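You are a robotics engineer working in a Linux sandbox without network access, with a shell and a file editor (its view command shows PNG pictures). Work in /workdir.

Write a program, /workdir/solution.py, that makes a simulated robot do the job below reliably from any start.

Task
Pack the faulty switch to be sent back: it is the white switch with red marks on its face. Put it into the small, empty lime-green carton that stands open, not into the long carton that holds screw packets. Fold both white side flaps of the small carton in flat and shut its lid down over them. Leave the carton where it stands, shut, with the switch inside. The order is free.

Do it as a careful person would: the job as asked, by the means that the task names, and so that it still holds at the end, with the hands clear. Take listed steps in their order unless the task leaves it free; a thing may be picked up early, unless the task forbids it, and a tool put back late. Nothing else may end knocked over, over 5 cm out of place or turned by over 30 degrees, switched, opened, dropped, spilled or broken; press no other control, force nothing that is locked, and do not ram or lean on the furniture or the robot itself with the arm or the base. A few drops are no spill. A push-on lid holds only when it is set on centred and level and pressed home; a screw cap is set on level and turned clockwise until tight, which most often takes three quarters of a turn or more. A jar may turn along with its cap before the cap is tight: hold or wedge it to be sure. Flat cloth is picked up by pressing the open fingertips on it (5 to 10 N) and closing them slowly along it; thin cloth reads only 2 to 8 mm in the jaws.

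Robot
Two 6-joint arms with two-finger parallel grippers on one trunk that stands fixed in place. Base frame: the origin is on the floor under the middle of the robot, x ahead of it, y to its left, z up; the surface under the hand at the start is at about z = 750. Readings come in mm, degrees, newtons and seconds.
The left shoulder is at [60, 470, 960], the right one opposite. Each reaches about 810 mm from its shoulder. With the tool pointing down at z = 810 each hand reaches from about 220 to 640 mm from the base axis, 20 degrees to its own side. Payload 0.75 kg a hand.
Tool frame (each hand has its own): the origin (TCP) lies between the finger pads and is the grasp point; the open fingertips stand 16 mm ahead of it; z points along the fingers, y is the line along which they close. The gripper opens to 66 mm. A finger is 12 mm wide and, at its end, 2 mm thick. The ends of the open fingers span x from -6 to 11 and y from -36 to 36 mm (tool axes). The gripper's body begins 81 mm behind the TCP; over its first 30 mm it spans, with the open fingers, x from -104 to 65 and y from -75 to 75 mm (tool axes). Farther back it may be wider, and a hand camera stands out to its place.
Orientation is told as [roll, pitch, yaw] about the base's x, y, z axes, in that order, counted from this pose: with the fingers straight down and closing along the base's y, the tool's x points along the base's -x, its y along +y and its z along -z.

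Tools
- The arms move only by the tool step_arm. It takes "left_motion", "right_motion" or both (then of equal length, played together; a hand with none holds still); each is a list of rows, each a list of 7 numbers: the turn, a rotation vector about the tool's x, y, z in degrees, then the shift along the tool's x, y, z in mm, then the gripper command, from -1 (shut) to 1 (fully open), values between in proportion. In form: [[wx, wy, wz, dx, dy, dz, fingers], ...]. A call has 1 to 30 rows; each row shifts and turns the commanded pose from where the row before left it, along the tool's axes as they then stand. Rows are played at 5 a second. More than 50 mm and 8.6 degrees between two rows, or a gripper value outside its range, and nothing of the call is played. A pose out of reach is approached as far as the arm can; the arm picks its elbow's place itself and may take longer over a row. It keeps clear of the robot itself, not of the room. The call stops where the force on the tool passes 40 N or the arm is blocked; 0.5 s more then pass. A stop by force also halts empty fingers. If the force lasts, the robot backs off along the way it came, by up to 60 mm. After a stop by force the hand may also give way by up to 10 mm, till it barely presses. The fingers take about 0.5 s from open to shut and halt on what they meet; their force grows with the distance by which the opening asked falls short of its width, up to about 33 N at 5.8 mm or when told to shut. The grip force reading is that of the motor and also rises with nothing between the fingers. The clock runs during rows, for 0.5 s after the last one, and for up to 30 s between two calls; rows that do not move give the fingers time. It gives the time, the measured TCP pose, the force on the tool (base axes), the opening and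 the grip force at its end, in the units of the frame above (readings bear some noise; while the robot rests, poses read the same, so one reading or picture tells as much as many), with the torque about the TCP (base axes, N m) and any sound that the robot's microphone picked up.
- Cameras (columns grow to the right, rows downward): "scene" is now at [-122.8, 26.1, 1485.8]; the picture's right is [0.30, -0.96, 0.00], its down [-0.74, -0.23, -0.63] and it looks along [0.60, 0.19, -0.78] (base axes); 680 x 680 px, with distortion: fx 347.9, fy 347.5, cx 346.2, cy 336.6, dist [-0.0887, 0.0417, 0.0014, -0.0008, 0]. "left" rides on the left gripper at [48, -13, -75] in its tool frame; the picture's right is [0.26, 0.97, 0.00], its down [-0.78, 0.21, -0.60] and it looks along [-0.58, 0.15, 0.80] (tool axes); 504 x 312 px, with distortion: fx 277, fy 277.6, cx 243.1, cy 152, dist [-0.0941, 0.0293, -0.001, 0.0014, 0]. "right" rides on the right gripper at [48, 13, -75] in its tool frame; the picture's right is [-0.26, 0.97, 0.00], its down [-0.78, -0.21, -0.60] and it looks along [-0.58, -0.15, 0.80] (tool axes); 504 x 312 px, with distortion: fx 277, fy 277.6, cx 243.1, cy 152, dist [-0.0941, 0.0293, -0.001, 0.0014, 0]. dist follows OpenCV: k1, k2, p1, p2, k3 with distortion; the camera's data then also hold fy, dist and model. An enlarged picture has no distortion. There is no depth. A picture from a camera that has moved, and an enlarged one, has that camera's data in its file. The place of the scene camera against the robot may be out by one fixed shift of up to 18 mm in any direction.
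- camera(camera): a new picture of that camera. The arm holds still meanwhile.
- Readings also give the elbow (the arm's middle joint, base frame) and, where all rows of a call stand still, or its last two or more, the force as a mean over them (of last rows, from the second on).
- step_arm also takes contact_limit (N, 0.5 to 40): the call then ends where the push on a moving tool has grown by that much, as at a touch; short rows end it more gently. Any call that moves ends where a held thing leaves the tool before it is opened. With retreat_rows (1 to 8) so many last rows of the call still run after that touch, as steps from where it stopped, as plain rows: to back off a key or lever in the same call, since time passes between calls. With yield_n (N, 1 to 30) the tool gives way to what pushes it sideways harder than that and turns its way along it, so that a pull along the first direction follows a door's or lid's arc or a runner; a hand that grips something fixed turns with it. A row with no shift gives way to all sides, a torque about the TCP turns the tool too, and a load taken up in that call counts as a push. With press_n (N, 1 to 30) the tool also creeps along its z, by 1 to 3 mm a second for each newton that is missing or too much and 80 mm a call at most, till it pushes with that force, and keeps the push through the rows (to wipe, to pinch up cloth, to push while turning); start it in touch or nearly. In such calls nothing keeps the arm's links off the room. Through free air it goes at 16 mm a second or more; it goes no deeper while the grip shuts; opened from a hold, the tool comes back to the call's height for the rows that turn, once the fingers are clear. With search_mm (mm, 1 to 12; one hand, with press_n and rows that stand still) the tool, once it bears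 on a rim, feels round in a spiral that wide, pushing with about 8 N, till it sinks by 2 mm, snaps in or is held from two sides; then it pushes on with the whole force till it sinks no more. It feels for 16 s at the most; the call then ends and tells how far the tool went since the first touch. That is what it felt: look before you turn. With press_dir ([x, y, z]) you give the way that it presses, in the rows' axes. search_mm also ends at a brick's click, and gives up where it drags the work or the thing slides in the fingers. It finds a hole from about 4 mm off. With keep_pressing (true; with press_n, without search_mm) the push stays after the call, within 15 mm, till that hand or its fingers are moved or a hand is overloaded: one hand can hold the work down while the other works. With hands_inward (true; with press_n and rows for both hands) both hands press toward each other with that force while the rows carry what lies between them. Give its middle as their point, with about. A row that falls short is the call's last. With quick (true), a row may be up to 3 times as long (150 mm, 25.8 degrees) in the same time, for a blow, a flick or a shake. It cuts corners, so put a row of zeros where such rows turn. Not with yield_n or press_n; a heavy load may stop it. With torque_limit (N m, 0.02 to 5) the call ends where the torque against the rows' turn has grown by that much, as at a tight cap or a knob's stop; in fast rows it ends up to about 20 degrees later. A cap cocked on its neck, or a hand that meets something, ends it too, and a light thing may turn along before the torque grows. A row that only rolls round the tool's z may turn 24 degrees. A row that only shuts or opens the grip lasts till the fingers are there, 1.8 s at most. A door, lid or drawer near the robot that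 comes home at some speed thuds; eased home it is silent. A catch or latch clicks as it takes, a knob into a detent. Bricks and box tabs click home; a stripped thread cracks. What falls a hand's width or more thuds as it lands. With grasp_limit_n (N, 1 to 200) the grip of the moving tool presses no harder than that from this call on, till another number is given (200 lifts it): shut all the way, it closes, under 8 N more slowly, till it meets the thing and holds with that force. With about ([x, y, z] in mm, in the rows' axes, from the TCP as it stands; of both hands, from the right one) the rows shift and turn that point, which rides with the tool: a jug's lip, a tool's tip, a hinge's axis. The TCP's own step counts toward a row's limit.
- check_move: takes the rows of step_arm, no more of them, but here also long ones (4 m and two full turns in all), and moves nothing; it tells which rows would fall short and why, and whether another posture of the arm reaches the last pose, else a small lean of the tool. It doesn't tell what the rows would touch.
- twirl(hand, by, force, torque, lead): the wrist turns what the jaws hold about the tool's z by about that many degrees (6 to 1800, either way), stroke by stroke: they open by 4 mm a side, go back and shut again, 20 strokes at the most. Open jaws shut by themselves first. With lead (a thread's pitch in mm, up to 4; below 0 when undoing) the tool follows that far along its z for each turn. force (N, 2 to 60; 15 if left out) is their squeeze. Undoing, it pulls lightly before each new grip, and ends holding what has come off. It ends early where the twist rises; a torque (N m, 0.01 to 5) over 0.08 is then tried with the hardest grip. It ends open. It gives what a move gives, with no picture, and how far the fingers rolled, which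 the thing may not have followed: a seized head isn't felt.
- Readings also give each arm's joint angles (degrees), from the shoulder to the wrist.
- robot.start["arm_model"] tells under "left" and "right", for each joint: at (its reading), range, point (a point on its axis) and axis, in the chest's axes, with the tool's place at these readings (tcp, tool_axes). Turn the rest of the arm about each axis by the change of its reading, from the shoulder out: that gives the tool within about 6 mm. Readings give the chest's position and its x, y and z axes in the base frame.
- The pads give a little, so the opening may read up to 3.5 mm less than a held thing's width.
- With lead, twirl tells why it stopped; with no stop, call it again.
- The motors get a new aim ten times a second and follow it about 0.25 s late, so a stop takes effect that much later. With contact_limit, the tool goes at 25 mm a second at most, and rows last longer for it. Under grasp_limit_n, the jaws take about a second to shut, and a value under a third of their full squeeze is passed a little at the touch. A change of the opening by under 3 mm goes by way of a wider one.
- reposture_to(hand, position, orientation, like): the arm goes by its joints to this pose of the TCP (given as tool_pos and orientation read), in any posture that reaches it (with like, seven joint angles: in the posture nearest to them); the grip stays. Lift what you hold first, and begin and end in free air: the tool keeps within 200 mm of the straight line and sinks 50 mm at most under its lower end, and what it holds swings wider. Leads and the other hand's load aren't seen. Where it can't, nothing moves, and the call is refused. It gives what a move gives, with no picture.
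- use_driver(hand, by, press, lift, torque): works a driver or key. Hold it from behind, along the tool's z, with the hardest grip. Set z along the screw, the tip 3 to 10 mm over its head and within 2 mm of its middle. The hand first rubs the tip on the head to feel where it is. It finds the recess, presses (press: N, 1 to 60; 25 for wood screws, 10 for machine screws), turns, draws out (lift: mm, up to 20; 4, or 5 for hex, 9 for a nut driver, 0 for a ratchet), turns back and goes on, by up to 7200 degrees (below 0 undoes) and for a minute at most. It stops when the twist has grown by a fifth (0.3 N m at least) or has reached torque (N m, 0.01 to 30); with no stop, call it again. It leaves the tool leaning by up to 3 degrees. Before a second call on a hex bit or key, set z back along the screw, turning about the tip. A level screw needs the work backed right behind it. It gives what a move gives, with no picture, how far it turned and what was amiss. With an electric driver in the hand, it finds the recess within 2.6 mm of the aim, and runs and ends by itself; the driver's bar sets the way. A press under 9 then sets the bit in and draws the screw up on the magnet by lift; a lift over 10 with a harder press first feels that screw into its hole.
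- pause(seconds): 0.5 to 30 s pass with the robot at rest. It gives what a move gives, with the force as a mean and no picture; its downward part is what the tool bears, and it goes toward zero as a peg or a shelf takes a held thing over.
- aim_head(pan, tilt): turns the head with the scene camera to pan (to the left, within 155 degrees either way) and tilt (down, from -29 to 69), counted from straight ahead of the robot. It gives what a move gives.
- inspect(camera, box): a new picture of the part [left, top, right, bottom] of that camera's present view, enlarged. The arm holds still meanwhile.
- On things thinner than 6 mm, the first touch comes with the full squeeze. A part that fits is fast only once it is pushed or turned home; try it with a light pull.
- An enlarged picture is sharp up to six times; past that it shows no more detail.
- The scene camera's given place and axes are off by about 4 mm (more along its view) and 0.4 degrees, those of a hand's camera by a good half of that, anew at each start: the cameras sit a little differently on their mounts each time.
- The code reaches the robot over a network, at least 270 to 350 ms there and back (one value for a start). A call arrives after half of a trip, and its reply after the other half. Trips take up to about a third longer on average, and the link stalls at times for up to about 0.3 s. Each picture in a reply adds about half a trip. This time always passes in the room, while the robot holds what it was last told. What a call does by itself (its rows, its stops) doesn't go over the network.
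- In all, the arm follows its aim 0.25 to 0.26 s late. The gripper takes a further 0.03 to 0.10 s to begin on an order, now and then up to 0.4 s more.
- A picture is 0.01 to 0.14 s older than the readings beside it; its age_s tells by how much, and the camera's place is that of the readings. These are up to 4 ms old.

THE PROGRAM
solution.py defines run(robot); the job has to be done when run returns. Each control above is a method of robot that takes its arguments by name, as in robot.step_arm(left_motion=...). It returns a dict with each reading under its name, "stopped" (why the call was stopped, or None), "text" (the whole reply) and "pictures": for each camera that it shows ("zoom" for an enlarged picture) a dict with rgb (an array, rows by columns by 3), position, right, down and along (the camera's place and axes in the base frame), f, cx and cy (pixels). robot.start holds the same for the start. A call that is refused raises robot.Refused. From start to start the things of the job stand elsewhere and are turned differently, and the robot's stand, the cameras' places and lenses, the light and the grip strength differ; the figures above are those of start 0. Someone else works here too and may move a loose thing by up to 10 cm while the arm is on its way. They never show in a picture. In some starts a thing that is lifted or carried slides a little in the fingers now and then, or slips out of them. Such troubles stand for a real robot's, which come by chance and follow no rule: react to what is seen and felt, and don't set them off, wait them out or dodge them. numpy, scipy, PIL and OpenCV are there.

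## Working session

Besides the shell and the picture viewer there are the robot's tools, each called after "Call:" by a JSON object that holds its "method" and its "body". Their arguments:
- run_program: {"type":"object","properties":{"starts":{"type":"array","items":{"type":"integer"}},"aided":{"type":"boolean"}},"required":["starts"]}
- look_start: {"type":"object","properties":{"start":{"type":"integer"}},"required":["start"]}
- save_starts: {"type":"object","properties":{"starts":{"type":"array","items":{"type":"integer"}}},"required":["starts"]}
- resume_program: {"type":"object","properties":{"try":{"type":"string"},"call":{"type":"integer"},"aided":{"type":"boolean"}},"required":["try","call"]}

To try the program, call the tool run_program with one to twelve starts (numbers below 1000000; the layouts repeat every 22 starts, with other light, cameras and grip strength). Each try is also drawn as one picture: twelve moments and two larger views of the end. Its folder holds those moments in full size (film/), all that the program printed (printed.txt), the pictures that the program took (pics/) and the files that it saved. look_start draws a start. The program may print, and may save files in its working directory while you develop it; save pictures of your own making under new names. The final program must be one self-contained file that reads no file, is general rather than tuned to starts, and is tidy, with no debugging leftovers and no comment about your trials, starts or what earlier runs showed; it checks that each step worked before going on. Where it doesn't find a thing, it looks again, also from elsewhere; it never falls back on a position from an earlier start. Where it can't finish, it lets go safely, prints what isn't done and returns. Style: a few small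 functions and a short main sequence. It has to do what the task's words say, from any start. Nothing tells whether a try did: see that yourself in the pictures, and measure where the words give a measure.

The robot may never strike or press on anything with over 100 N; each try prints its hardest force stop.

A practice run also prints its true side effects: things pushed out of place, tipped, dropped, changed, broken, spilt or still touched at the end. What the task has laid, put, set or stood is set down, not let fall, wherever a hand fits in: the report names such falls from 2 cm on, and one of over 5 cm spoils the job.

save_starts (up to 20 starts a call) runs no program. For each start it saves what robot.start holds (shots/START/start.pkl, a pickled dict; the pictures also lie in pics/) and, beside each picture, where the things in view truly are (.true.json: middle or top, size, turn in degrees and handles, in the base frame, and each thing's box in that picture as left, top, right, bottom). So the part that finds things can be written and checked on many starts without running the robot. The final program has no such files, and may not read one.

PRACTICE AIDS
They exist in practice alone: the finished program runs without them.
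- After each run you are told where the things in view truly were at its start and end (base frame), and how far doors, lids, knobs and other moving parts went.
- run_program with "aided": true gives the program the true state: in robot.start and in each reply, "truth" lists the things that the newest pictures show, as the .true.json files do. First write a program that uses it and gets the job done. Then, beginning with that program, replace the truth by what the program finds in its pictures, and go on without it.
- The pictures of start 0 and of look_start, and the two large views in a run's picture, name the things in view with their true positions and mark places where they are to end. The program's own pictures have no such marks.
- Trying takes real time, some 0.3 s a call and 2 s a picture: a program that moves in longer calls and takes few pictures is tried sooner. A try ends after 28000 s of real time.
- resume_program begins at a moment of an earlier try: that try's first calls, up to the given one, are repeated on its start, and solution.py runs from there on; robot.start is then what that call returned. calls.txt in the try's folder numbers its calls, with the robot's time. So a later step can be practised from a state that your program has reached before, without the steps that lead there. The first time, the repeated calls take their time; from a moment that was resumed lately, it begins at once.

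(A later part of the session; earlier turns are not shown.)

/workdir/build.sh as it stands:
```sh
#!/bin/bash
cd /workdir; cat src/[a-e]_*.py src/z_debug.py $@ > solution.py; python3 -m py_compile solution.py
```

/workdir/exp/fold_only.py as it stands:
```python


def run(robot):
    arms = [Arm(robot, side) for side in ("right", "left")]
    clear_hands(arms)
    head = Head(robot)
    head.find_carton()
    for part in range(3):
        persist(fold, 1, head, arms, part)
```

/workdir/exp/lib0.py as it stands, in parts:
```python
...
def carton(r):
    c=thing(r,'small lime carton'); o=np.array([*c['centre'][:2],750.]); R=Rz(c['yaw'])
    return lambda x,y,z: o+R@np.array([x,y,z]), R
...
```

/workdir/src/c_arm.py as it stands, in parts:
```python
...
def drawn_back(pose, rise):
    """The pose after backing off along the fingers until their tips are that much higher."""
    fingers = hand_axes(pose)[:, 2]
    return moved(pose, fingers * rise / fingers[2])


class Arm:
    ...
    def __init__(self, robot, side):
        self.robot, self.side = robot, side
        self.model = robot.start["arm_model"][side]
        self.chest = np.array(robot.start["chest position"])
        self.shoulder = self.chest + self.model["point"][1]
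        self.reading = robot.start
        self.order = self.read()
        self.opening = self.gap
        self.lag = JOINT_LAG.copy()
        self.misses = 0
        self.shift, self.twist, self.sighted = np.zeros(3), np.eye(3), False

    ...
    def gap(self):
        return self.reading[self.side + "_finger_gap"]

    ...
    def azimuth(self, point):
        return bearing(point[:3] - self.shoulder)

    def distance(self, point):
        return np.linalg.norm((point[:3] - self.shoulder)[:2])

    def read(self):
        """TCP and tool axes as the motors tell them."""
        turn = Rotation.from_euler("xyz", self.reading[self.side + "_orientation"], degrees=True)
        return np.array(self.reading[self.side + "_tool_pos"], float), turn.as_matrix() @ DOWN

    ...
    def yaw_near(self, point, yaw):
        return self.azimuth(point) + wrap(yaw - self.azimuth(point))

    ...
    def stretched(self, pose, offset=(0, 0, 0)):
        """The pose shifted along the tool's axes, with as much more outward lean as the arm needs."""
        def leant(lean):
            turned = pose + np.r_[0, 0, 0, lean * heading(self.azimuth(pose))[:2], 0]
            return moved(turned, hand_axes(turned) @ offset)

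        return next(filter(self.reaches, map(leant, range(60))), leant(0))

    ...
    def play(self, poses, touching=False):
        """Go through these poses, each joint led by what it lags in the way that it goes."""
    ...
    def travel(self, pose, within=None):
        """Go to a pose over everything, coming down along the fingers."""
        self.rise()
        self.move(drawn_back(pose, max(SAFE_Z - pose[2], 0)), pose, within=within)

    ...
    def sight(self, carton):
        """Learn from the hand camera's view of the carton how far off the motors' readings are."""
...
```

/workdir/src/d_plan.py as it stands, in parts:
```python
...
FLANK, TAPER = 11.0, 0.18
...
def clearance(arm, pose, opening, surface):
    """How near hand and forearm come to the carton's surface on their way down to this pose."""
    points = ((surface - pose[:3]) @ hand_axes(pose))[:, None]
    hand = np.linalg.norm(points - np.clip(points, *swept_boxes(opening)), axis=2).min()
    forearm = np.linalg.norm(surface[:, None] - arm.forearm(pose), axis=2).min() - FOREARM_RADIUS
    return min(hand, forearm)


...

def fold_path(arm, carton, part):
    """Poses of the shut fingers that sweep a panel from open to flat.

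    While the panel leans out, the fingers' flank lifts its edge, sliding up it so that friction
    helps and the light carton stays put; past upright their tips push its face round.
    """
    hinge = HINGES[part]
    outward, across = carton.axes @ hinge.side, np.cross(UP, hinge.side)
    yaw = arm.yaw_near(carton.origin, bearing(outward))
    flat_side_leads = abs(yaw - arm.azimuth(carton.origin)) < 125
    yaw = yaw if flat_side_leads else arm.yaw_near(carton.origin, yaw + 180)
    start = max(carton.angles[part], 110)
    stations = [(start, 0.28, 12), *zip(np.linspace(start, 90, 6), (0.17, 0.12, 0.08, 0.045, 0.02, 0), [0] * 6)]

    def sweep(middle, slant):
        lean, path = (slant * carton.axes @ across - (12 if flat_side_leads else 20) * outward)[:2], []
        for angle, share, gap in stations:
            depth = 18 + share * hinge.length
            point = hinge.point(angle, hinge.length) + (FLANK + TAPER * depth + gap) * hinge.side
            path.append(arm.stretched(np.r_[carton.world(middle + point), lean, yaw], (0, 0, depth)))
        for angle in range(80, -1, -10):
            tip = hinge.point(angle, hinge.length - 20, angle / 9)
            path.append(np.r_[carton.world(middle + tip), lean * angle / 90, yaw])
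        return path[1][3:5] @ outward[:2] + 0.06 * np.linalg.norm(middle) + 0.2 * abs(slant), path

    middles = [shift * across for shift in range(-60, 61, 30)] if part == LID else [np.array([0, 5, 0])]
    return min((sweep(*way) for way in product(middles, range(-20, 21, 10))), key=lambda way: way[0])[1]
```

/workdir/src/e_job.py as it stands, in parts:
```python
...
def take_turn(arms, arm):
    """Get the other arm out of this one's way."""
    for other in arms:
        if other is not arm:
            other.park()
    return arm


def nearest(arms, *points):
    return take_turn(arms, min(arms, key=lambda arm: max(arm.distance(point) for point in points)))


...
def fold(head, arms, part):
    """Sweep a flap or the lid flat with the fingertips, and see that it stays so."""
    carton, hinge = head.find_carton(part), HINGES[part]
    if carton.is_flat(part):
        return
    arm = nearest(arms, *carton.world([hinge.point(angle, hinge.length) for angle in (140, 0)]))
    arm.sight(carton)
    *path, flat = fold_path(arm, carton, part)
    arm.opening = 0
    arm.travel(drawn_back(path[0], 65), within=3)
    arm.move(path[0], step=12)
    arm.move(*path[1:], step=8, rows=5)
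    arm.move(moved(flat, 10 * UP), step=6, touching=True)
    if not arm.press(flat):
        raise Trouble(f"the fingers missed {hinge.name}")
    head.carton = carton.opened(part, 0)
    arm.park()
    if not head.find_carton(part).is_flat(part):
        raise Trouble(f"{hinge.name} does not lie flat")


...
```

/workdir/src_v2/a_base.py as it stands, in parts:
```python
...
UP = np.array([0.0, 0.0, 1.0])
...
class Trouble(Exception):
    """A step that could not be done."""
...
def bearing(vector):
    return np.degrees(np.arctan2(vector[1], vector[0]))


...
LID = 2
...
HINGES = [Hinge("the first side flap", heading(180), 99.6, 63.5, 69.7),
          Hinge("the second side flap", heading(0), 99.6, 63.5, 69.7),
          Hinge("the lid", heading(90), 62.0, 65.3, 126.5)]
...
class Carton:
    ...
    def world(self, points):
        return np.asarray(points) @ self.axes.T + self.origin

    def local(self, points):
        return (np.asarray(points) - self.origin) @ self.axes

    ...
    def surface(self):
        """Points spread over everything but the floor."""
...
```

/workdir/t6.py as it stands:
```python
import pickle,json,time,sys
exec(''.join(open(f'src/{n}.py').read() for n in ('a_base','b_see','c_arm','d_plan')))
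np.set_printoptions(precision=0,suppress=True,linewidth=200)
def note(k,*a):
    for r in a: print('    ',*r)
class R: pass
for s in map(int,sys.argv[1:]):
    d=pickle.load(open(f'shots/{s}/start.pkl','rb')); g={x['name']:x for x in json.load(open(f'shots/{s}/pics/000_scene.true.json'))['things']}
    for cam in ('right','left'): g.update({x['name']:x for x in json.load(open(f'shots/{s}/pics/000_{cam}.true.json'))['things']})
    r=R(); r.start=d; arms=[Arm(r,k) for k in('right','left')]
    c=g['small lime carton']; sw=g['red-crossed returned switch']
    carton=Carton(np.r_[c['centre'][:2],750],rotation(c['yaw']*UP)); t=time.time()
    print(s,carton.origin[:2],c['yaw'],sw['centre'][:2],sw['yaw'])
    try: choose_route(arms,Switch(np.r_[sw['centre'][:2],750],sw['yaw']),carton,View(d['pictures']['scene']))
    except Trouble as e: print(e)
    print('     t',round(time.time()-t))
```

```bash
cd /workdir && cat > fl.sh <<'EOF'
#!/bin/bash
# lid sweep lines of a log
for d in "$@"; do echo "== $d"; grep "^play.*fold<persist\|^sight\|^trouble\|^short" $d/log.txt | sed 's/fold<persist//; s/gap.*T /T /; s/sw.*//; s/^play //' | awk '/^sight/{n=0; print; next} {n++; if (n<=6 || /trouble|short/) print}' | tail -${N:-8} | cut -c1-300; done
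EOF
chmod +x fl.sh; ./fl.sh runs/015_start*; N=30 ./fl.sh runs/015_start34 | head -16
```

```text
== runs/015_start34
r 121.2  [300  93 880  26   3 102] err [-0.9  1.2 -3. ] Fz -5.1 T [367 -41 782] 12 0 [-0 -0 130.5] 
r 123.1  [301  66 903  24  -2 101] err [-0.2  1.3 -1.9] Fz -2.4 T [371 -51 783] 16 0 [-0 -0 124.9] 
r 124.9  [304  36 922  23  -6 102] err [-0.1  2.7  2.9] Fz 3.1 T [374 -66 782] 20 0 [-0 -0 118.3] 
r 126.8  [307   3 928  22  -7 102] err [0.2 0.6 4. ] Fz 1.4 T [377 -74 782] 22 0 [-0 -0 115.6] 
r 128.7  [309 -28 930  18  -5 101] err [-0.1  2.7 11.5] Fz 4.9 T [383 -101 782] 25 0 [-0 -0 115.1] 
short 2.4]
trouble the right arm was held back
short : [-3.9, -12.4, -5.6]
== runs/015_start41
r 83.3  [401 -81 843  -3  -2  33] err [0.9 1.2 1.8] Fz -1.4 T [355 -121 782] 33 0 [-0 36.1 130.6] 
sight right [-6.6  3.6 -3.3] [ 4.1 -3.4 -2.8] [1.  0.9 0.5]
r 122.1  [259  22 859   7 -10 123] err [-0.2  1.1  1.6] Fz 5.9 T [355 -121 782] 33 0 [-0 -0 130.8] 
r 123.9  [271   3 878   7 -10 123] err [ 0.8  0.5 -4.9] Fz -1.8 T [355 -122 783] 33 0 [-0 -0 129.1] 
r 125.8  [285 -19 904   7 -10 124] err [-0.1  0.1 -1.8] Fz 0.0 T [357 -125 783] 33 0 [-0 -0 116.5] 
r 127.6  [301 -43 921   7 -10 123] err [-0.3  0.4  0.4] Fz 1.7 T [360 -130 784] 33 2 [-0 -0 107.6] 
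r 129.4  [317 -71 923   6  -9 123] err [-0.9 -0.8  0.9] Fz 1.1 T [365 -137 782] 33 0 [-0 -0 93.9] 
r 131.3  [335 -97 918   5  -7 123] err [-0.9 -0.2  2.6] Fz 1.3 T [365 -138 782] 33 0 [-0 -0 77.5] 
== runs/015_start45
r 84.0  [402  -5 836  -1   6 104] err [ 0.4 -0.2 -0.6] Fz -2.1 T [375 58 782] -76 0 [-0 27.4 130.6] 
sight left [15.3  0.1  0.5] [-4.  -7.7  2.3] [ 2.3 -0.8  0.3]
l 120.2  [528 144 855 -12  -3  14] err [-1.1 -1.5 -5.7] Fz -3.9 T [375 58 782] -76 0 [-0 10.4 130.6] 
l 122.0  [510 142 885 -12  -3  14] err [1.9 0.8 0.1] Fz 1.0 T [370 57 782] -75 0 [-0 10.4 125.8] 
l 123.9  [484 134 908 -12  -3  14] err [ 0.6 -0.5  0.9] Fz 2.5 T [363 56 782] -73 0 [-0 10.4 115.9] 
l 125.8  [456 128 921 -12  -3  14] err [-0.9 -0.4  0.6] Fz 2.5 T [356 53 782] -71 0 [-0 10.3 106.1] 
l 127.6  [426 121 924 -10  -3  14] err [-0.2  0.3  1.7] Fz 2.4 T [354 53 782] -70 0 [-0 10.3 93.1] 
l 129.5  [396 114 916  -9  -2  14] err [0.4 0.6 0.8] Fz 1.0 T [348 52 782] -68 0 [-0 10.3 80.7] 
== runs/015_start46
r 85.7  [ 390 -158  837   -1    3  -76] err [ 1.3  0.8 -0.4] Fz -0.1 T [360 -111 782] -75 0 [-0 25.7 130.6] 
sight right [12.8  6.1 -3.3] [-2.1  1.2 -2.8] [ 0.2 -0.6 -0.2]
r 126.1  [541 -69 870  -6  25  15] err [2.6 0.9 4.4] Fz 1.3 T [360 -111 782] -75 0 [-0 -0 130.8] 
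r 128.0  [511 -86 881 -13  19  15] err [-2.4 -0.7 -7.3] Fz -1.2 T [353 -112 782] -77 0 [-0 -0 125.1] 
r 129.9  [486 -98 909 -16  16  15] err [-1.5 -0.8  0.3] Fz 2.7 T [348 -114 782] -78 0 [-0 -0 115.6] 
r 131.8  [ 461 -107  922  -17   16   15] err [-0.4 -1.6  0.5] Fz 1.9 T [338 -117 782] -80 0 [-0 -0 107.7] 
r 133.7  [ 433 -118  924  -16   15   15] err [-0.7  0.1  1.5] Fz 1.2 T [337 -119 782] -81 0 [-0 -0 94.3] 
r 135.6  [ 403 -129  918  -12   12   15] err [ 0.2 -0.7  2. ] Fz 1.6 T [337 -119 782] -81 0 [-0 -0 78.2] 
== runs/015_start34
sight right [0. 0. 0.] [ 1.3 -8.7 -1.8] [-2.9 -3.5  4.8]
r 25.8  [220 -79 830  20   4  12] err [ 2.1 -1.  -0.3] Fz 6.5 T [370 -39 782] 12 0 [130 130 130.2] 
r 27.6  [240 -75 847  20   3  12] err [ 0.3 -1.2 -3.8] Fz -9.0 T [370 -39 782] 12 0 [114.8 130 130.2] 
r 29.5  [262 -69 863  20   4  12] err [ 0.5 -0.1 -0.9] Fz 0.1 T [370 -39 782] 12 0 [95.1 130 130.2] 
r 31.4  [284 -64 864  16   4  12] err [ 0.3 -0.2  0.2] Fz -0.2 T [370 -39 782] 12 0 [72.5 130.1 130.3] 
r 33.3  [307 -59 855  11   2  12] err [0.2 0.2 0.2] Fz 0.9 T [370 -39 782] 12 0 [48 130.1 130.3] 
r 35.2  [322 -55 837   5   1  12] err [-0.3  1.   0.4] Fz -0.5 T [370 -39 782] 12 0 [23.7 130.1 130.3] 
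sight right [ 1.3 -8.7 -1.8] [4.4 0.3 2.4] [-0.2  0.8  0.2]
r 70.7  [555  14 832   5  37  12] err [ 1.  -2.  -1.5] Fz 1.9 T [370 -39 782] 12 0 [-0 129.6 130.5] 
r 72.5  [529   2 837  -1  31  12] err [  0.6  -0.6 -10.7] Fz -7.4 T [366 -39 782] 12 0 [-0 114.4 130.5] 
r 74.4  [502  -7 863  -6  27  12] err [ 0.4  0.9 -0.1] Fz -7.3 T [366 -39 782] 12 0 [-0 106.5 130.5] 
r 76.3  [475 -22 864 -10  20  12] err [ 1.3  1.2 -0.3] Fz -7.2 T [366 -39 782] 12 0 [-0 85.4 130.5] 
r 78.2  [452 -27 861  -9  12  12] err [1.3 1.5 3.4] Fz 1.7 T [366 -40 782] 12 0 [-0 59.9 130.5] 
r 80.1  [435 -31 844  -5   6  12] err [1.6 1.2 2.8] Fz -1.7 T [366 -40 782] 12 0 [-0 32.9 130.6] 
sight right [ 3.5 -8.5 -0.6] [3.4 0.2 1.5] [-0.1  0.6  0.3]
```

```bash
cd /workdir && python3 - <<'EOF'
p='src/d_plan.py'; s=open(p).read()
i=s.index("def fold_path")
s=s[:i]+'''def fold_path(arm, carton, part, slant):
    """Poses of the shut fingers, slanting that much along the hinge, that sweep a panel flat.

    They slide so that friction keeps the light carton in place: their flank up the panel's edge
    while it leans far out, and from there on down the edge and the face.
    """
    hinge = HINGES[part]
    outward = carton.axes @ hinge.side
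    yaw = arm.yaw_near(carton.origin, bearing(outward))
    flat_side_leads = abs(yaw - arm.azimuth(carton.origin)) < 125
    yaw = yaw if flat_side_leads else arm.yaw_near(carton.origin, yaw + 180)
    lean = (slant * np.cross(UP, outward) - (12 if flat_side_leads else 20) * outward)[:2]
    middle, start = np.array([0, 0 if part == LID else 5, 0]), max(carton.angles[part], 112)

    def depth_at(angle):
        return 16 + hinge.length * np.interp(angle, (60, 90, 106, start), (0.14, 0.07, 0, 0.19))

    def flank_on_edge(angle, depth, gap=0):
        point = hinge.point(angle, hinge.length) + (FLANK + TAPER * depth + gap) * hinge.side
        return arm.stretched(np.r_[carton.world(middle + point), lean, yaw], (0, 0, depth))

    def tips_on_face(angle):
        point = hinge.point(angle, hinge.length - depth_at(angle), angle / 9)
        return arm.stretched(np.r_[carton.world(middle + point), lean * angle / 90, yaw])

    return ([flank_on_edge(start, depth_at(start) + 0.11 * hinge.length, 12)]
            + [flank_on_edge(angle, depth_at(angle)) for angle in (*np.linspace(start, 106, 4), 98, 90)]
            + [tips_on_face(angle) for angle in range(80, -1, -10)])


def choose_fold(arms, carton, part):
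    """The arm and path with which the fingers lean furthest under the panel at first."""
    outward, ways = (carton.axes @ HINGES[part].side)[:2], []
    for arm, slant in product(arms, range(-20, 21, 10)):
        path = fold_path(arm, carton, part, slant)
        if all(map(arm.reaches, path)):
            leans = max(path[1][3:5] @ outward, -12) + 0.2 * np.linalg.norm(path[1][3:5] * 0 + np.cross(path[1][3:5], outward)) + 0.3 * np.linalg.norm(path[-1][3:5])
            ways.append((leans + 0.01 * arm.distance(carton.origin), arm, path))
    if not ways:
        raise Trouble(f"{HINGES[part].name} is out of reach")
    return min(ways, key=lambda way: way[0])[1:]

'''
s=s.replace("0.2 * np.linalg.norm(path[1][3:5] * 0 + np.cross(path[1][3:5], outward))","0.2 * abs(path[1][3:5] @ (outward[::-1] * [1, -1]))")
open(p,'w').write(s)
p='src/e_job.py'; s=open(p).read()
old=s[s.index("    arm = nearest(arms, *carton.world([hinge"):s.index("    arm.opening = 0\n    arm.travel(drawn_back(path[0], 65)")]
s=s.replace(old,'''    arm = take_turn(arms, choose_fold(arms, carton, part)[0])
    arm.sight(carton)
    *path, flat = choose_fold([arm], carton, part)[1]
''')
open(p,'w').write(s)
EOF
cat > t11.py <<'EOF'
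exec(open('t6.py').read().split("    try:")[0]+'''
    for part in (0,1,2):
      hinge=HINGES[part]; outward=carton.axes@hinge.side
      t=time.time(); arm,path=choose_fold(arms,carton,part)
      print('   ',part,arm.side,'in',np.array([-p[3:5]@outward[:2] for p in path[:7:2]]),'slant',round(path[1][3:5]@np.cross(UP,outward)[:2]),'roll',round(path[0][5]-arm.azimuth(path[0])),'end',path[-1][3:5],round(time.time()-t,1))
''')
EOF
python3 t11.py 1 2 3 4 6 7 9 10 12 13 17 19 | cut -c1-170; grep -n "" runs/013_start46/calls.txt | sed -n '185,196p' | cut -c1-120
```

```text
1 [375.  59.] -76.0 [438.0, -184.0] -64.0
    0 left in [20. 20. 20. 20.] slant 0 roll -34 end [0. 0.] 0.2
    1 right in [20. 20. 20. 20.] slant 0 roll 58 end [0. 0.] 0.1
    2 left in [10. 12. 12. 12.] slant -20 roll 53 end [0. 0.] 0.2
2 [ 360. -111.] -75.0 [254.0, -483.0] -30.0
    0 right in [ 9. 12. 12. 12.] slant -11 roll 42 end [0. 0.] 0.0
    1 right in [20. 20. 20. 20.] slant 0 roll 74 end [0. 0.] 0.3
    2 right in [-3.  4. 11. 12.] slant 25 roll -28 end [0. 0.] 0.2
3 [363.  37.] 15.0 [371.0, -246.0] -106.0
    0 left in [12. 12. 12. 12.] slant 0 roll -92 end [0. 0.] 0.0
    1 left in [12. 12. 12. 12.] slant -20 roll 55 end [0. 0.] 0.3
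    2 left in [20. 20. 20. 20.] slant 0 roll -28 end [0. 0.] 0.2
4 [389. -19.] -35.0 [357.0, -210.0] 174.0
    0 left in [20. 20. 20. 20.] slant 0 roll 28 end [0. 0.] 0.1
    1 right in [12. 12. 12. 12.] slant 10 roll -73 end [0. 0.] 0.3
    2 left in [12. 12. 12. 12.] slant 0 roll 95 end [ 2. -3.] 0.2
6 [284. 105.] -101.0 [420.0, -26.0] 83.0
    0 left in [20. 20. 20. 20.] slant 0 roll -62 end [0. 0.] 0.2
    1 right in [20. 20. 20. 20.] slant 0 roll 14 end [0. 0.] 0.0
    2 left in [ 9. 12. 12. 12.] slant -1 roll 35 end [0. 0.] 0.1
7 [331. -34.] 32.0 [401.0, -210.0] -37.0
    0 right in [20. 20. 20. 20.] slant 0 roll -38 end [0. 0.] 0.1
    1 left in [12. 12. 12. 12.] slant -2 roll 77 end [0. 0.] 0.1
    2 left in [20. 20. 20. 20.] slant 0 roll 5 end [ 2. -4.] 0.1
9 [411. 244.] -165.0 [383.0, 56.0] 83.0
    0 left in [12. 12. 12. 12.] slant 0 roll 35 end [0. 0.] 0.3
    1 left in [20. 20. 20. 20.] slant 0 roll 69 end [0. 0.] 0.2
    2 left in [ 9. 12. 12. 12.] slant 1 roll -31 end [0. 0.] 0.2
10 [360.  81.] -3.0 [436.0, -199.0] -95.0
    0 left in [20. 20. 20. 20.] slant 0 roll 67 end [0. 0.] 0.1
    1 left in [ 5. 10. 12. 12.] slant -23 roll 38 end [0. 0.] 0.2
    2 left in [20. 20. 20. 20.] slant 0 roll -56 end [0. 0.] 0.2
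12 [370. -39.] 12.0 [372.0, -448.0] 172.0
    0 right in [20. 20. 20. 20.] slant 0 roll -57 end [0. 0.] 0.0
    1 left in [1. 5. 7. 9.] slant -33 roll 57 end [ 4. -6.] 0.2
    2 left in [20. 20. 20. 20.] slant 0 roll -26 end [ 5. -9.] 0.1
13 [ 437. -191.] 67.0 [455.0, -357.0] 29.0
    0 right in [20. 20. 20. 20.] slant 0 roll 44 end [0. 0.] 0.3
    1 right in [-4.  2.  6. 12.] slant -25 roll 23 end [0. 0.] 0.2
    2 right in [12. 12. 12. 12.] slant 0 roll 100 end [0. 0.] 0.2
17 [308. -44.] -83.0 [333.0, -470.0] 74.0
    0 left in [20. 20. 20. 20.] slant 0 roll -26 end [0. 0.] 0.1
    1 right in [20. 20. 20. 20.] slant 0 roll 53 end [0. 0.] 0.2
    2 right in [ 4. 10. 12. 12.] slant 24 roll -42 end [0. 0.] 0.1
19 [ 358. -120.] 33.0 [481.0, -346.0] -141.0
    0 right in [20. 20. 20. 20.] slant 0 roll -26 end [0. 0.] 0.2
    1 left in [11. 11. 12. 12.] slant -25 roll 82 end [  9. -15.] 0.3
    2 right in [12. 12. 12. 12.] slant 0 roll 56 end [0. 0.] 0.1
185:185 350.3 s step_arm
186:186 352.8 s step_arm
187:187 356.6 s step_arm
188:188 357.0 s inspect
189:189 360.2 s inspect
190:190 366.1 s step_arm
191:191 366.5 s camera
192:192 370.2 s step_arm
193:193 371.6 s step_arm
194:194 372.9 s step_arm
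195:195 374.2 s step_arm
196:196 376.0 s step_arm
```

```bash
cd /workdir && python3 - <<'EOF'
p='src/d_plan.py'; s=open(p).read()
i=s.index("def choose_fold")
s=s[:i]+'''def choose_fold(arms, carton, part):
    """The arm and path with which the fingers lean best under the panel, and least otherwise."""
    outward, ways = carton.axes @ HINGES[part].side, []
    for arm, slant in product(arms, range(-20, 21, 10) if part == LID else [0]):
        path = fold_path(arm, carton, part, slant)
        if all(map(arm.reaches, path)):
            cost = max(path[1][3:5] @ outward[:2], -12) + 0.2 * abs(slant) + np.linalg.norm(path[-1][3:5])
            ways.append((cost + 0.02 * arm.distance(carton.origin), arm, path))
    if not ways:
        raise Trouble(f"{HINGES[part].name} is out of reach")
    return min(ways, key=lambda way: way[0])[1:]

'''
open(p,'w').write(s)
EOF
cat > t11.py <<'EOF'
exec(open('t6.py').read().split("    try:")[0].replace("    print(s,carton.origin[:2],c['yaw'],sw['centre'][:2],sw['yaw'])\n","")+'''
    S=carton.surface(); L=carton.local(S); lid=S[(L[:,1]>63)&(L[:,2]>66)]
    out=[]
    for part in (0,1,2):
      hinge=HINGES[part]; outward=carton.axes@hinge.side
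      t=time.time(); arm,path=choose_fold(arms,carton,part)
      room=min(clearance(arm,p,0,lid) for p in path) if part<2 else 0
      out.append(f"{arm.side[0]} in {-path[1][3:5]@outward[:2]:3.0f} sl {path[1][3:5]@np.cross(UP,outward)[:2]:3.0f} end {np.linalg.norm(path[-1][3:5]):2.0f} room {room:3.0f}")
    print(s,' | '.join(out))
''')
EOF
python3 t11.py $(seq 0 21) | cut -c1-170; ./build.sh exp/fold_only.py
```

```text
0 l in  12 sl  -0 end  0 room  44 | l in  12 sl   0 end  0 room  44 | l in  20 sl   0 end  0 room   0
1 l in  20 sl   0 end  0 room  44 | r in  20 sl   0 end  0 room  44 | l in  12 sl -20 end  0 room   0
2 r in   6 sl  -5 end  0 room  44 | r in  20 sl  -0 end  0 room  44 | r in   1 sl  25 end  0 room   0
3 l in  12 sl   0 end  0 room  44 | l in   5 sl -10 end  0 room  44 | l in  20 sl  -0 end  0 room   0
4 l in  20 sl   0 end  0 room  44 | r in  11 sl   5 end  0 room  44 | l in  12 sl  -0 end  4 room   0
5 r in  20 sl   0 end  0 room  44 | l in  20 sl   0 end  0 room  44 | r in  20 sl  -0 end  0 room   0
6 l in  20 sl   0 end  0 room  44 | l in   9 sl   2 end  0 room  44 | l in  11 sl  -1 end  0 room   0
7 r in  20 sl  -0 end  0 room  44 | l in  12 sl  -2 end  0 room  44 | r in  11 sl -21 end  0 room   0
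8 r in  20 sl   0 end 10 room  25 | l in  20 sl   0 end  0 room  44 | l in  12 sl  -0 end  0 room   0
9 l in  12 sl   0 end  0 room  44 | l in  20 sl   0 end  0 room  44 | l in  11 sl   1 end  0 room   0
10 l in  20 sl  -0 end  0 room  44 | l in  -1 sl -10 end  0 room  44 | l in  20 sl  -0 end  0 room   0
11 r in  12 sl  -0 end  0 room  44 | r in  20 sl  -0 end  0 room  44 | r in  12 sl  -0 end  0 room   0
12 r in  20 sl  -0 end  0 room  44 | l in  -5 sl -26 end  7 room  17 | l in  20 sl  -0 end 10 room   0
13 r in  20 sl  -0 end  0 room  44 | r in  -6 sl  -8 end  0 room  44 | r in  12 sl   0 end  0 room   0Traceback (most recent call last):
  File "/workdir/t11.py", line 1, in <module>
    exec(open('t6.py').read().split("    try:")[0].replace("    print(s,carton.origin[:2],c['yaw'],sw['centre'][:2],sw['yaw'])\n","")+'''
    ~~~~^^^^^^^^^^^^^^^^^^^^^^^^^^^^^^^^^^^^^^^^^^^^^^^^^^^^^^^^^^^^^^^^^^^^^^^^^^^^^^^^^^^^^^^^^^^^^^^^^^^^^^^^^^^^^^^^^^^^^^^^^^^^^^^^^
        S=carton.surface(); L=carton.local(S); lid=S[(L[:,1]>63)&(L[:,2]>66)]
        ^^^^^^^^^^^^^^^^^^^^^^^^^^^^^^^^^^^^^^^^^^^^^^^^^^^^^^^^^^^^^^^^^^^^^
    ...<6 lines>...
        print(s,' | '.join(out))
        ^^^^^^^^^^^^^^^^^^^^^^^^
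    ''')
    ^^^^
  File "<string>", line 18, in <module>
  File "<string>", line 850, in choose_fold
Trouble: the first side flap is out of reach
```

```bash
cd /workdir && python3 - <<'EOF'
import pickle
d=pickle.load(open('shots/14/start.pkl','rb')); print(d['arm_model']['left']['range'])
p='src/c_arm.py'; s=open(p).read()
s=s.replace('''with as much more outward lean as the arm needs."""''','''leaning as much more out or in as the arm needs."""''')
s=s.replace("map(leant, range(60))","map(leant, sorted(range(-30, 60), key=abs))")
open(p,'w').write(s)
EOF
python3 t11.py 0 6 8 9 10 11 $(seq 14 21) | cut -c1-170; ./build.sh exp/fold_only.py; grep "fold<persist" runs/013_start36/log.txt | head -3 | cut -c1-120;  grep -c short runs/013_start36/log.txt
```

```text
[[-175.0, 175.0], [-104.0, 70.0], [0.0, 0.0], [2.0, 178.0], [-175.0, 175.0], [-105.0, 126.0], [-175.0, 175.0]]
0 l in  12 sl  -0 end  0 room  44 | l in  12 sl   0 end  0 room  44 | l in  20 sl   0 end  0 room   0
6 l in  20 sl   0 end  0 room  44 | l in   9 sl   2 end  0 room  44 | l in  11 sl  -1 end  0 room   0
8 r in  20 sl   0 end 10 room  25 | l in  20 sl   0 end  0 room  44 | l in  12 sl  -0 end  0 room   0
9 l in  12 sl   0 end  0 room  44 | l in  20 sl   0 end  0 room  44 | l in  11 sl   1 end  0 room   0
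10 l in  20 sl  -0 end  0 room  44 | l in  -1 sl -10 end  0 room  44 | l in  20 sl  -0 end  0 room   0
11 r in  12 sl  -0 end  0 room  44 | r in  20 sl  -0 end  0 room  44 | r in  12 sl  -0 end  0 room   0
14 l in  12 sl   1 end  0 room  44 | l in  12 sl   0 end  0 room  44 | l in  12 sl   0 end  0 room   0
15 r in  20 sl   0 end  0 room  44 | l in  12 sl  -0 end  0 room  44 | l in  20 sl  -0 end  0 room   0
16 l in  20 sl   0 end  0 room  44 | l in  12 sl  -0 end  0 room  44 | l in  12 sl  -0 end  0 room   0
17 l in  20 sl   0 end  0 room  44 | r in  20 sl   0 end  0 room  44 | r in   7 sl  24 end  0 room   0
18 r in  13 sl   6 end 12 room  19 | l in  20 sl  -0 end  0 room  44 | l in  12 sl  -0 end  0 room   0
19 r in  20 sl  -0 end  0 room  44 | r in  -9 sl   5 end  0 room  44 | r in  12 sl  -0 end  0 room   0
20 r in  20 sl   0 end  0 room  44 | l in  20 sl  -0 end  0 room  44 | l in  12 sl  -0 end  0 room   0
21 r in  20 sl  -0 end  0 room  44 | l in  20 sl   0 end  0 room  44 | r in  12 sl   0 end  0 room   0
play l 195.8 fold<persist [240 366 833  16 -13 -39] err [-1.6  2.1  5.2] Fz 8.4 gap 0.0   T [350 257 782] -39 0 [130.1 1
play l 197.7 fold<persist [265 347 844  15 -12 -39] err [0.9 0.3 1.5] Fz -11.1 gap 0.0   T [350 257 782] -39 0 [116.6 13
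play l 199.5 fold<persist [281 333 858  15 -13 -39] err [ 0.7 -0.7 -0.3] Fz -1.8 gap 0.0   T [350 257 782] -39 0 [98.3 1
1
```

Call:
{"method": "run_program", "body": {"starts": [45,46,34,41], "aided": true}}

```text
start 45: the program ran to its end; ended at 158 s after 80 calls; force stops 0; side effects: none; picture: runs/016_start45/film.png
truly, at the start (base frame, mm): red-crossed returned switch middle [438.0, -184.0, 758.0], turned -64.0 degrees; small lime carton middle [375.0, 59.0, 782.0], turned -76.0 degrees; small lime carton left flap middle [353.0, 177.0, 838.0], turned to 130.0 degrees (shut 0.0, open 175.0); small lime carton right flap middle [410.0, -56.0, 838.0], turned to 130.0 degrees (shut 0.0, open 175.0); small lime carton lid middle [478.0, 84.0, 870.0], turned to 130.2 degrees (shut 0.0, open 170.0); piano switch rocker middle [438.0, -184.0, 769.0], turned to 0.0 degrees (shut 0.0, open 10.0); clear wrapper middle [534.0, -125.0, 754.0], its own corners [[563.0, -182.0, 752.0], [580.0, -83.0, 752.0], [510.0, -67.0, 755.0], [485.0, -163.0, 752.0]], 98% lying open; green card scrap middle [510.0, -16.0, 753.0], its own corners [[481.0, 0.0, 753.0], [516.0, -48.0, 753.0], [539.0, -32.0, 752.0], [504.0, 16.0, 754.0]], 100% lying open; blue bottle cap middle [345.0, 389.0, 758.0], turned -90.0 degrees; clear wrapper middle [554.0, 167.0, 755.0], its own corners [[495.0, 186.0, 753.0], [565.0, 104.0, 753.0], [614.0, 150.0, 755.0], [546.0, 228.0, 757.0]], 98% lying open; clear wrapper middle [549.0, 264.0, 756.0], its own corners [[491.0, 238.0, 756.0], [597.0, 223.0, 753.0], [607.0, 289.0, 760.0], [502.0, 307.0, 753.0]], 100% lying open; wrapped screw packet middle [616.0, -276.0, 757.0], its own corners [[634.0, -291.0, 757.0], [625.0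, -254.0, 756.0], [597.0, -261.0, 757.0], [607.0, -298.0, 757.0]], 100% lying open; wrapped screw packet middle [649.0, -195.0, 757.0], its own corners [[643.0, -172.0, 756.0], [628.0, -208.0, 756.0], [655.0, -219.0, 757.0], [668.0, -183.0, 757.0]], 100% lying open; piano switch rocker middle [667.0, -146.0, 771.0], turned to 0.0 degrees (shut 0.0, open 10.0); clear switch sleeve middle [660.0, -164.0, 761.0], its own corners [[660.0, -102.0, 762.0], [620.0, -215.0, 759.0], [658.0, -229.0, 759.0], [700.0, -116.0, 762.0]], 84% lying open; wrapped piano switch middle [667.0, -146.0, 761.0], turned -110.0 degrees
truly, at the end (base frame, mm): red-crossed returned switch middle [438.0, -184.0, 758.0], turned -64.0 degrees; small lime carton middle [351.0, 55.0, 782.0], turned -73.0 degrees; small lime carton left flap middle [339.0, 120.0, 813.0], turned to 0.0 degrees (shut 0.0, open 175.0); small lime carton right flap middle [377.0, -7.0, 813.0], turned to 0.0 degrees (shut 0.0, open 175.0); small lime carton lid middle [345.0, 53.0, 815.0], turned to -0.0 degrees (shut 0.0, open 170.0); blue bottle cap middle [345.0, 389.0, 758.0], turned -90.0 degrees; blanking plate middle [454.0, -526.0, 768.0], turned 180.0 degrees; spare phone middle [314.0, -568.0, 755.0], turned -82.0 degrees; blanking plate middle [518.0, -515.0, 782.0], turned -97.0 degrees; blanking plate middle [503.0, -523.0, 766.0], turned 37.0 degrees; blanking plate middle [506.0, -550.0, 765.0], turned -180.0 degrees; earbud case lid middle [399.0, -668.0, 774.0], turned to -0.0 degrees (shut 0.0, open 100.0); green bottle cap middle [491.0, -588.0, 762.0], turned -90.0 degrees; blanking plate middle [542.0, -511.0, 764.0], turned -96.0 degrees; earbud case middle [399.0, -666.0, 760.0], turned -42.0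 degrees; fennel sachet middle [505.0, -589.0, 754.0], its own corners [[464.0, -554.0, 754.0], [464.0, -624.0, 754.0], [545.0, -624.0, 754.0], [545.0, -554.0, 754.0]], 100% lying open
truly, parts that move: small lime carton left flap turns from 0 (shut) to 175 (open) degrees: 130 at the start, -0 to 130 on the way, 0 at the end; small lime carton right flap turns from 0 (shut) to 175 (open) degrees: 130 at the start, -0 to 130.2 on the way, 0 at the end; small lime carton lid turns from 0 (shut) to 170 (open) degrees: 130.2 at the start, -0 to 130.7 on the way, -0 at the end; piano switch rocker turns from 0 (shut) to 10 (open) degrees: 0 at the start, 0 to 0 on the way, 0 at the end; piano switch rocker turns from 0 (shut) to 10 (open) degrees: 0 at the start, 0 to 0 on the way, 0 at the end; earbud case lid turns from 0 (shut) to 100 (open) degrees: -0 at the start, -0 to -0 on the way, -0 at the end; piano switch rocker turns from 0 (shut) to 10 (open) degrees: 0 at the start, 0 to 0 on the way, 0 at the end; piano switch rocker turns from 0 (shut) to 10 (open) degrees: 0 at the start, 0 to 0 on the way, 0 at the end

start 46: the program ran to its end; ended at 137 s after 63 calls; force stops 0; side effects: empty carton was pushed out of place; picture: runs/016_start46/film.png
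truly, at the start (base frame, mm): red-crossed returned switch middle [254.0, -483.0, 758.0], turned -30.0 degrees; small lime carton middle [360.0, -111.0, 782.0], turned -75.0 degrees; small lime carton left flap middle [336.0, 7.0, 838.0], turned to 130.0 degrees (shut 0.0, open 175.0); small lime carton right flap middle [398.0, -225.0, 838.0], turned to 130.0 degrees (shut 0.0, open 175.0); small lime carton lid middle [463.0, -84.0, 870.0], turned to 130.2 degrees (shut 0.0, open 170.0); blue bottle cap middle [345.0, 111.0, 758.0], turned -90.0 degrees; clear wrapper middle [554.0, 116.0, 755.0], its own corners [[495.0, 136.0, 753.0], [565.0, 54.0, 753.0], [614.0, 100.0, 755.0], [546.0, 177.0, 757.0]], 98% lying open; piano switch rocker middle [254.0, -483.0, 769.0], turned to 0.0 degrees (shut 0.0, open 10.0); clear wrapper middle [598.0, 11.0, 755.0], its own corners [[552.0, -14.0, 752.0], [626.0, -32.0, 764.0], [645.0, 32.0, 752.0], [567.0, 55.0, 754.0]], 95% lying open; clear wrapper middle [549.0, 214.0, 756.0], its own corners [[491.0, 188.0, 756.0], [597.0, 173.0, 753.0], [607.0, 239.0, 760.0], [502.0, 257.0, 753.0]], 100% lying open; blanking plate middle [454.0, -576.0, 768.0], turned 180.0 degrees; piano switch rocker middle [659.0, -66.0, 771.0], turned to 0.0 degrees (shut 0.0, open 10.0); blanking plate middle [518.0, -565.0, 782.0], turned -97.0 degrees; wrapped piano switch middle [659.0, -66.0, 761.0], turned -35.0 degrees; clear wrapper middle [672.0, 118.0, 756.0], its own corners [[660.0, 60.0, 766.0], [734.0, 118.0, 759.0], [682.0, 177.0, 753.0], [612.0, 120.0, 752.0]], 100% lying open; wrapped screw packet middle [616.0, -326.0, 757.0], its own corners [[634.0, -342.0, 757.0], [625.0, -304.0, 756.0], [597.0, -311.0, 757.0], [607.0, -348.0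, 757.0]], 100% lying open
truly, at the end (base frame, mm): red-crossed returned switch middle [254.0, -483.0, 758.0], turned -30.0 degrees; small lime carton middle [248.0, -140.0, 782.0], turned -83.0 degrees; small lime carton left flap middle [247.0, -73.0, 813.0], turned to -0.0 degrees (shut 0.0, open 175.0); small lime carton right flap middle [263.0, -205.0, 813.0], turned to -0.0 degrees (shut 0.0, open 175.0); small lime carton lid middle [349.0, -127.0, 874.0], turned to 125.0 degrees (shut 0.0, open 170.0); piano switch rocker middle [254.0, -483.0, 769.0], turned to 0.0 degrees (shut 0.0, open 10.0); blanking plate middle [454.0, -576.0, 768.0], turned 180.0 degrees; spare phone middle [314.0, -618.0, 755.0], turned -82.0 degrees; blanking plate middle [518.0, -565.0, 782.0], turned -97.0 degrees; blanking plate middle [503.0, -573.0, 766.0], turned 37.0 degrees; blanking plate middle [505.0, -600.0, 765.0], turned -180.0 degrees; blanking plate middle [542.0, -561.0, 764.0], turned -97.0 degrees; green bottle cap middle [491.0, -638.0, 762.0], turned -90.0 degrees; earbud case lid middle [399.0, -718.0, 774.0], turned to -0.0 degrees (shut 0.0, open 100.0); fennel sachet middle [504.0, -639.0, 754.0], its own corners [[464.0, -604.0, 754.0], [464.0, -674.0, 754.0], [545.0, -674.0, 754.0], [545.0, -604.0, 754.0]], 100% lying open; blanking plate middle [576.0, -589.0, 774.0], turned 152.0 degrees
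truly, parts that move: small lime carton left flap turns from 0 (shut) to 175 (open) degrees: 130 at the start, -0 to 130 on the way, -0 at the end; small lime carton right flap turns from 0 (shut) to 175 (open) degrees: 130 at the start, -0 to 130.2 on the way, -0 at the end; small lime carton lid turns from 0 (shut) to 170 (open) degrees: 130.2 at the start, 117.5 to 131.4 on the way, 125 at the end; piano switch rocker turns from 0 (shut) to 10 (open) degrees: 0 at the start, 0 to 0 on the way, 0 at the end; piano switch rocker turns from 0 (shut) to 10 (open) degrees: 0 at the start, 0 to 0 on the way, 0 at the end; piano switch rocker turns from 0 (shut) to 10 (open) degrees: 0 at the start, 0 to 0 on the way, 0 at the end; earbud case lid turns from 0 (shut) to 100 (open) degrees: -0 at the start, -0 to -0 on the way, -0 at the end; red tester power switch turns from -7 (shut) to 7 (open) degrees: -7 at the start, -7 to -7 on the way, -7 at the end
Setback: the right arm was held back

start 34: the program ran to its end; ended at 150 s after 72 calls; force stops 0; side effects: none; picture: runs/016_start34/film.png
truly, at the start (base frame, mm): red-crossed returned switch middle [372.0, -448.0, 758.0], turned 172.0 degrees; small lime carton middle [370.0, -39.0, 782.0], turned 12.0 degrees; small lime carton left flap middle [251.0, -58.0, 838.0], turned to 130.0 degrees (shut 0.0, open 175.0); small lime carton right flap middle [486.0, -7.0, 838.0], turned to 130.0 degrees (shut 0.0, open 175.0); small lime carton lid middle [347.0, 65.0, 870.0], turned to 130.2 degrees (shut 0.0, open 170.0); blue bottle cap middle [395.0, 191.0, 758.0], turned -90.0 degrees; piano switch rocker middle [372.0, -448.0, 769.0], turned to 0.0 degrees (shut 0.0, open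 10.0); blanking plate middle [568.0, -515.0, 782.0], turned -97.0 degrees; blanking plate middle [504.0, -526.0, 768.0], turned 180.0 degrees; blanking plate middle [553.0, -523.0, 766.0], turned 37.0 degrees; piano switch rocker middle [679.0, -327.0, 771.0], turned to 0.0 degrees (shut 0.0, open 10.0); clear switch sleeve middle [674.0, -308.0, 761.0], its own corners [[710.0, -359.0, 762.0], [678.0, -244.0, 759.0], [639.0, -254.0, 759.0], [669.0, -371.0, 762.0]], 83% lying open; wrapped screw packet middle [666.0, -276.0, 757.0], its own corners [[684.0, -292.0, 757.0], [675.0, -254.0, 756.0], [647.0, -261.0, 757.0], [657.0, -298.0, 757.0]], 100% lying open; wrapped piano switch middle [679.0, -327.0, 761.0], turned 105.0 degrees; blanking plate middle [592.0, -511.0, 764.0], turned -97.0 degrees; blanking plate middle [555.0, -550.0, 765.0], turned -180.0 degrees
truly, at the end (base frame, mm): red-crossed returned switch middle [372.0, -448.0, 758.0], turned 172.0 degrees; small lime carton middle [364.0, -53.0, 782.0], turned 10.0 degrees; small lime carton left flap middle [297.0, -58.0, 813.0], turned to -0.0 degrees (shut 0.0, open 175.0); small lime carton right flap middle [428.0, -34.0, 813.0], turned to -0.0 degrees (shut 0.0, open 175.0); small lime carton lid middle [365.0, -60.0, 815.0], turned to 0.2 degrees (shut 0.0, open 170.0); piano switch rocker middle [372.0, -448.0, 769.0], turned to 0.0 degrees (shut 0.0, open 10.0); spare phone middle [364.0, -568.0, 755.0], turned -82.0 degrees; blanking plate middle [504.0, -526.0, 768.0], turned 180.0 degrees; blanking plate middle [568.0, -515.0, 782.0], turned -97.0 degrees; earbud case lid middle [449.0, -668.0, 774.0], turned to -0.0 degrees (shut 0.0, open 100.0); blanking plate middle [553.0, -523.0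, 766.0], turned 37.0 degrees; blanking plate middle [555.0, -550.0, 765.0], turned -180.0 degrees; earbud case middle [449.0, -667.0, 760.0], turned -42.0 degrees; green bottle cap middle [541.0, -588.0, 762.0], turned -90.0 degrees; blanking plate middle [592.0, -511.0, 764.0], turned -97.0 degrees; fennel sachet middle [554.0, -589.0, 754.0], its own corners [[514.0, -554.0, 754.0], [514.0, -624.0, 754.0], [595.0, -624.0, 754.0], [595.0, -554.0, 754.0]], 100% lying open
truly, parts that move: small lime carton left flap turns from 0 (shut) to 175 (open) degrees: 130 at the start, 0 to 130 on the way, -0 at the end; small lime carton right flap turns from 0 (shut) to 175 (open) degrees: 130 at the start, -0 to 131.5 on the way, -0 at the end; small lime carton lid turns from 0 (shut) to 170 (open) degrees: 130.2 at the start, 0.2 to 132.2 on the way, 0.2 at the end; piano switch rocker turns from 0 (shut) to 10 (open) degrees: 0 at the start, 0 to 0 on the way, 0 at the end; piano switch rocker turns from 0 (shut) to 10 (open) degrees: 0 at the start, 0 to 0 on the way, 0 at the end; piano switch rocker turns from 0 (shut) to 10 (open) degrees: 0 at the start, 0 to 0 on the way, 0 at the end; earbud case lid turns from 0 (shut) to 100 (open) degrees: -0 at the start, -0 to -0 on the way, -0 at the end; red tester power switch turns from -7 (shut) to 7 (open) degrees: -7 at the start, -7 to -7 on the way, -7 at the end

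start 41: the program ran to its end; ended at 153 s after 81 calls; force stops 0; side effects: none; picture: runs/016_start41/film.png
truly, at the start (base frame, mm): red-crossed returned switch middle [481.0, -346.0, 758.0], turned -141.0 degrees; small lime carton middle [358.0, -120.0, 782.0], turned 33.0 degrees; small lime carton left flap middle [254.0, -180.0, 838.0], turned to 130.0 degrees (shut 0.0, open 175.0); small lime carton right flap middle [454.0, -48.0, 838.0], turned to 130.0 degrees (shut 0.0, open 175.0); small lime carton lid middle [299.0, -31.0, 870.0], turned to 130.2 degrees (shut 0.0, open 170.0); piano switch rocker middle [481.0, -346.0, 769.0], turned to 0.0 degrees (shut 0.0, open 10.0); blanking plate middle [504.0, -526.0, 768.0], turned 180.0 degrees; blanking plate middle [568.0, -515.0, 782.0], turned -97.0 degrees; blanking plate middle [553.0, -523.0, 766.0], turned 37.0 degrees; blanking plate middle [592.0, -511.0, 764.0], turned -96.0 degrees; blanking plate middle [556.0, -550.0, 765.0], turned -180.0 degrees; spare phone middle [364.0, -568.0, 755.0], turned -82.0 degrees; blue bottle cap middle [395.0, 215.0, 758.0], turned -90.0 degrees; piano switch rocker middle [679.0, -327.0, 771.0], turned to 0.0 degrees (shut 0.0, open 10.0); green bottle cap middle [541.0, -588.0, 762.0], turned -90.0 degrees; blanking plate middle [626.0, -539.0, 774.0], turned 152.0 degrees
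truly, at the end (base frame, mm): red-crossed returned switch middle [481.0, -346.0, 758.0], turned -141.0 degrees; small lime carton middle [369.0, -134.0, 782.0], turned 34.0 degrees; small lime carton right flap middle [420.0, -91.0, 813.0], turned to -0.0 degrees (shut 0.0, open 175.0); small lime carton lid middle [373.0, -140.0, 815.0], turned to 0.1 degrees (shut 0.0, open 170.0); spare phone middle [364.0, -568.0, 755.0], turned -82.0 degrees; blanking plate middle [504.0, -526.0, 768.0], turned 180.0 degrees; piano switch rocker middle [481.0, -346.0, 769.0], turned to 0.0 degrees (shut 0.0, open 10.0); blanking plate middle [568.0, -515.0, 782.0], turned -97.0 degrees; blanking plate middle [553.0, -523.0, 766.0], turned 37.0 degrees; earbud case lid middle [449.0, -668.0, 774.0], turned to -0.0 degrees (shut 0.0, open 100.0); blanking plate middle [556.0, -550.0, 765.0], turned -180.0 degrees; green bottle cap middle [541.0, -588.0, 762.0], turned -90.0 degrees; earbud case middle [449.0, -666.0, 760.0], turned -42.0 degrees; blanking plate middle [592.0, -511.0, 764.0], turned -96.0 degrees; fennel sachet middle [555.0, -589.0, 754.0], its own corners [[514.0, -554.0, 754.0], [514.0, -624.0, 754.0], [595.0, -624.0, 754.0], [595.0, -554.0, 754.0]], 100% lying open; blue bottle cap middle [395.0, 215.0, 758.0], turned -90.0 degrees
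truly, parts that move: small lime carton left flap turns from 0 (shut) to 175 (open) degrees: 130 at the start, -0 to 130 on the way, -0 at the end; small lime carton right flap turns from 0 (shut) to 175 (open) degrees: 130 at the start, -0 to 130.4 on the way, -0 at the end; small lime carton lid turns from 0 (shut) to 170 (open) degrees: 130.2 at the start, 0.1 to 131 on the way, 0.1 at the end; piano switch rocker turns from 0 (shut) to 10 (open) degrees: 0 at the start, 0 to 0 on the way, 0 at the end; piano switch rocker turns from 0 (shut) to 10 (open) degrees: 0 at the start, 0 to 0 on the way, 0 at the end; piano switch rocker turns from 0 (shut) to 10 (open) degrees: 0 at the start, 0 to 0 on the way, 0 at the end; earbud case lid turns from 0 (shut) to 100 (open) degrees: -0 at the start, -0 to -0 on the way, -0 at the end; red tester power switch turns from -7 (shut) to 7 (open) degrees: -7 at the start, -7 to -7 on the way, -7 at the end
```

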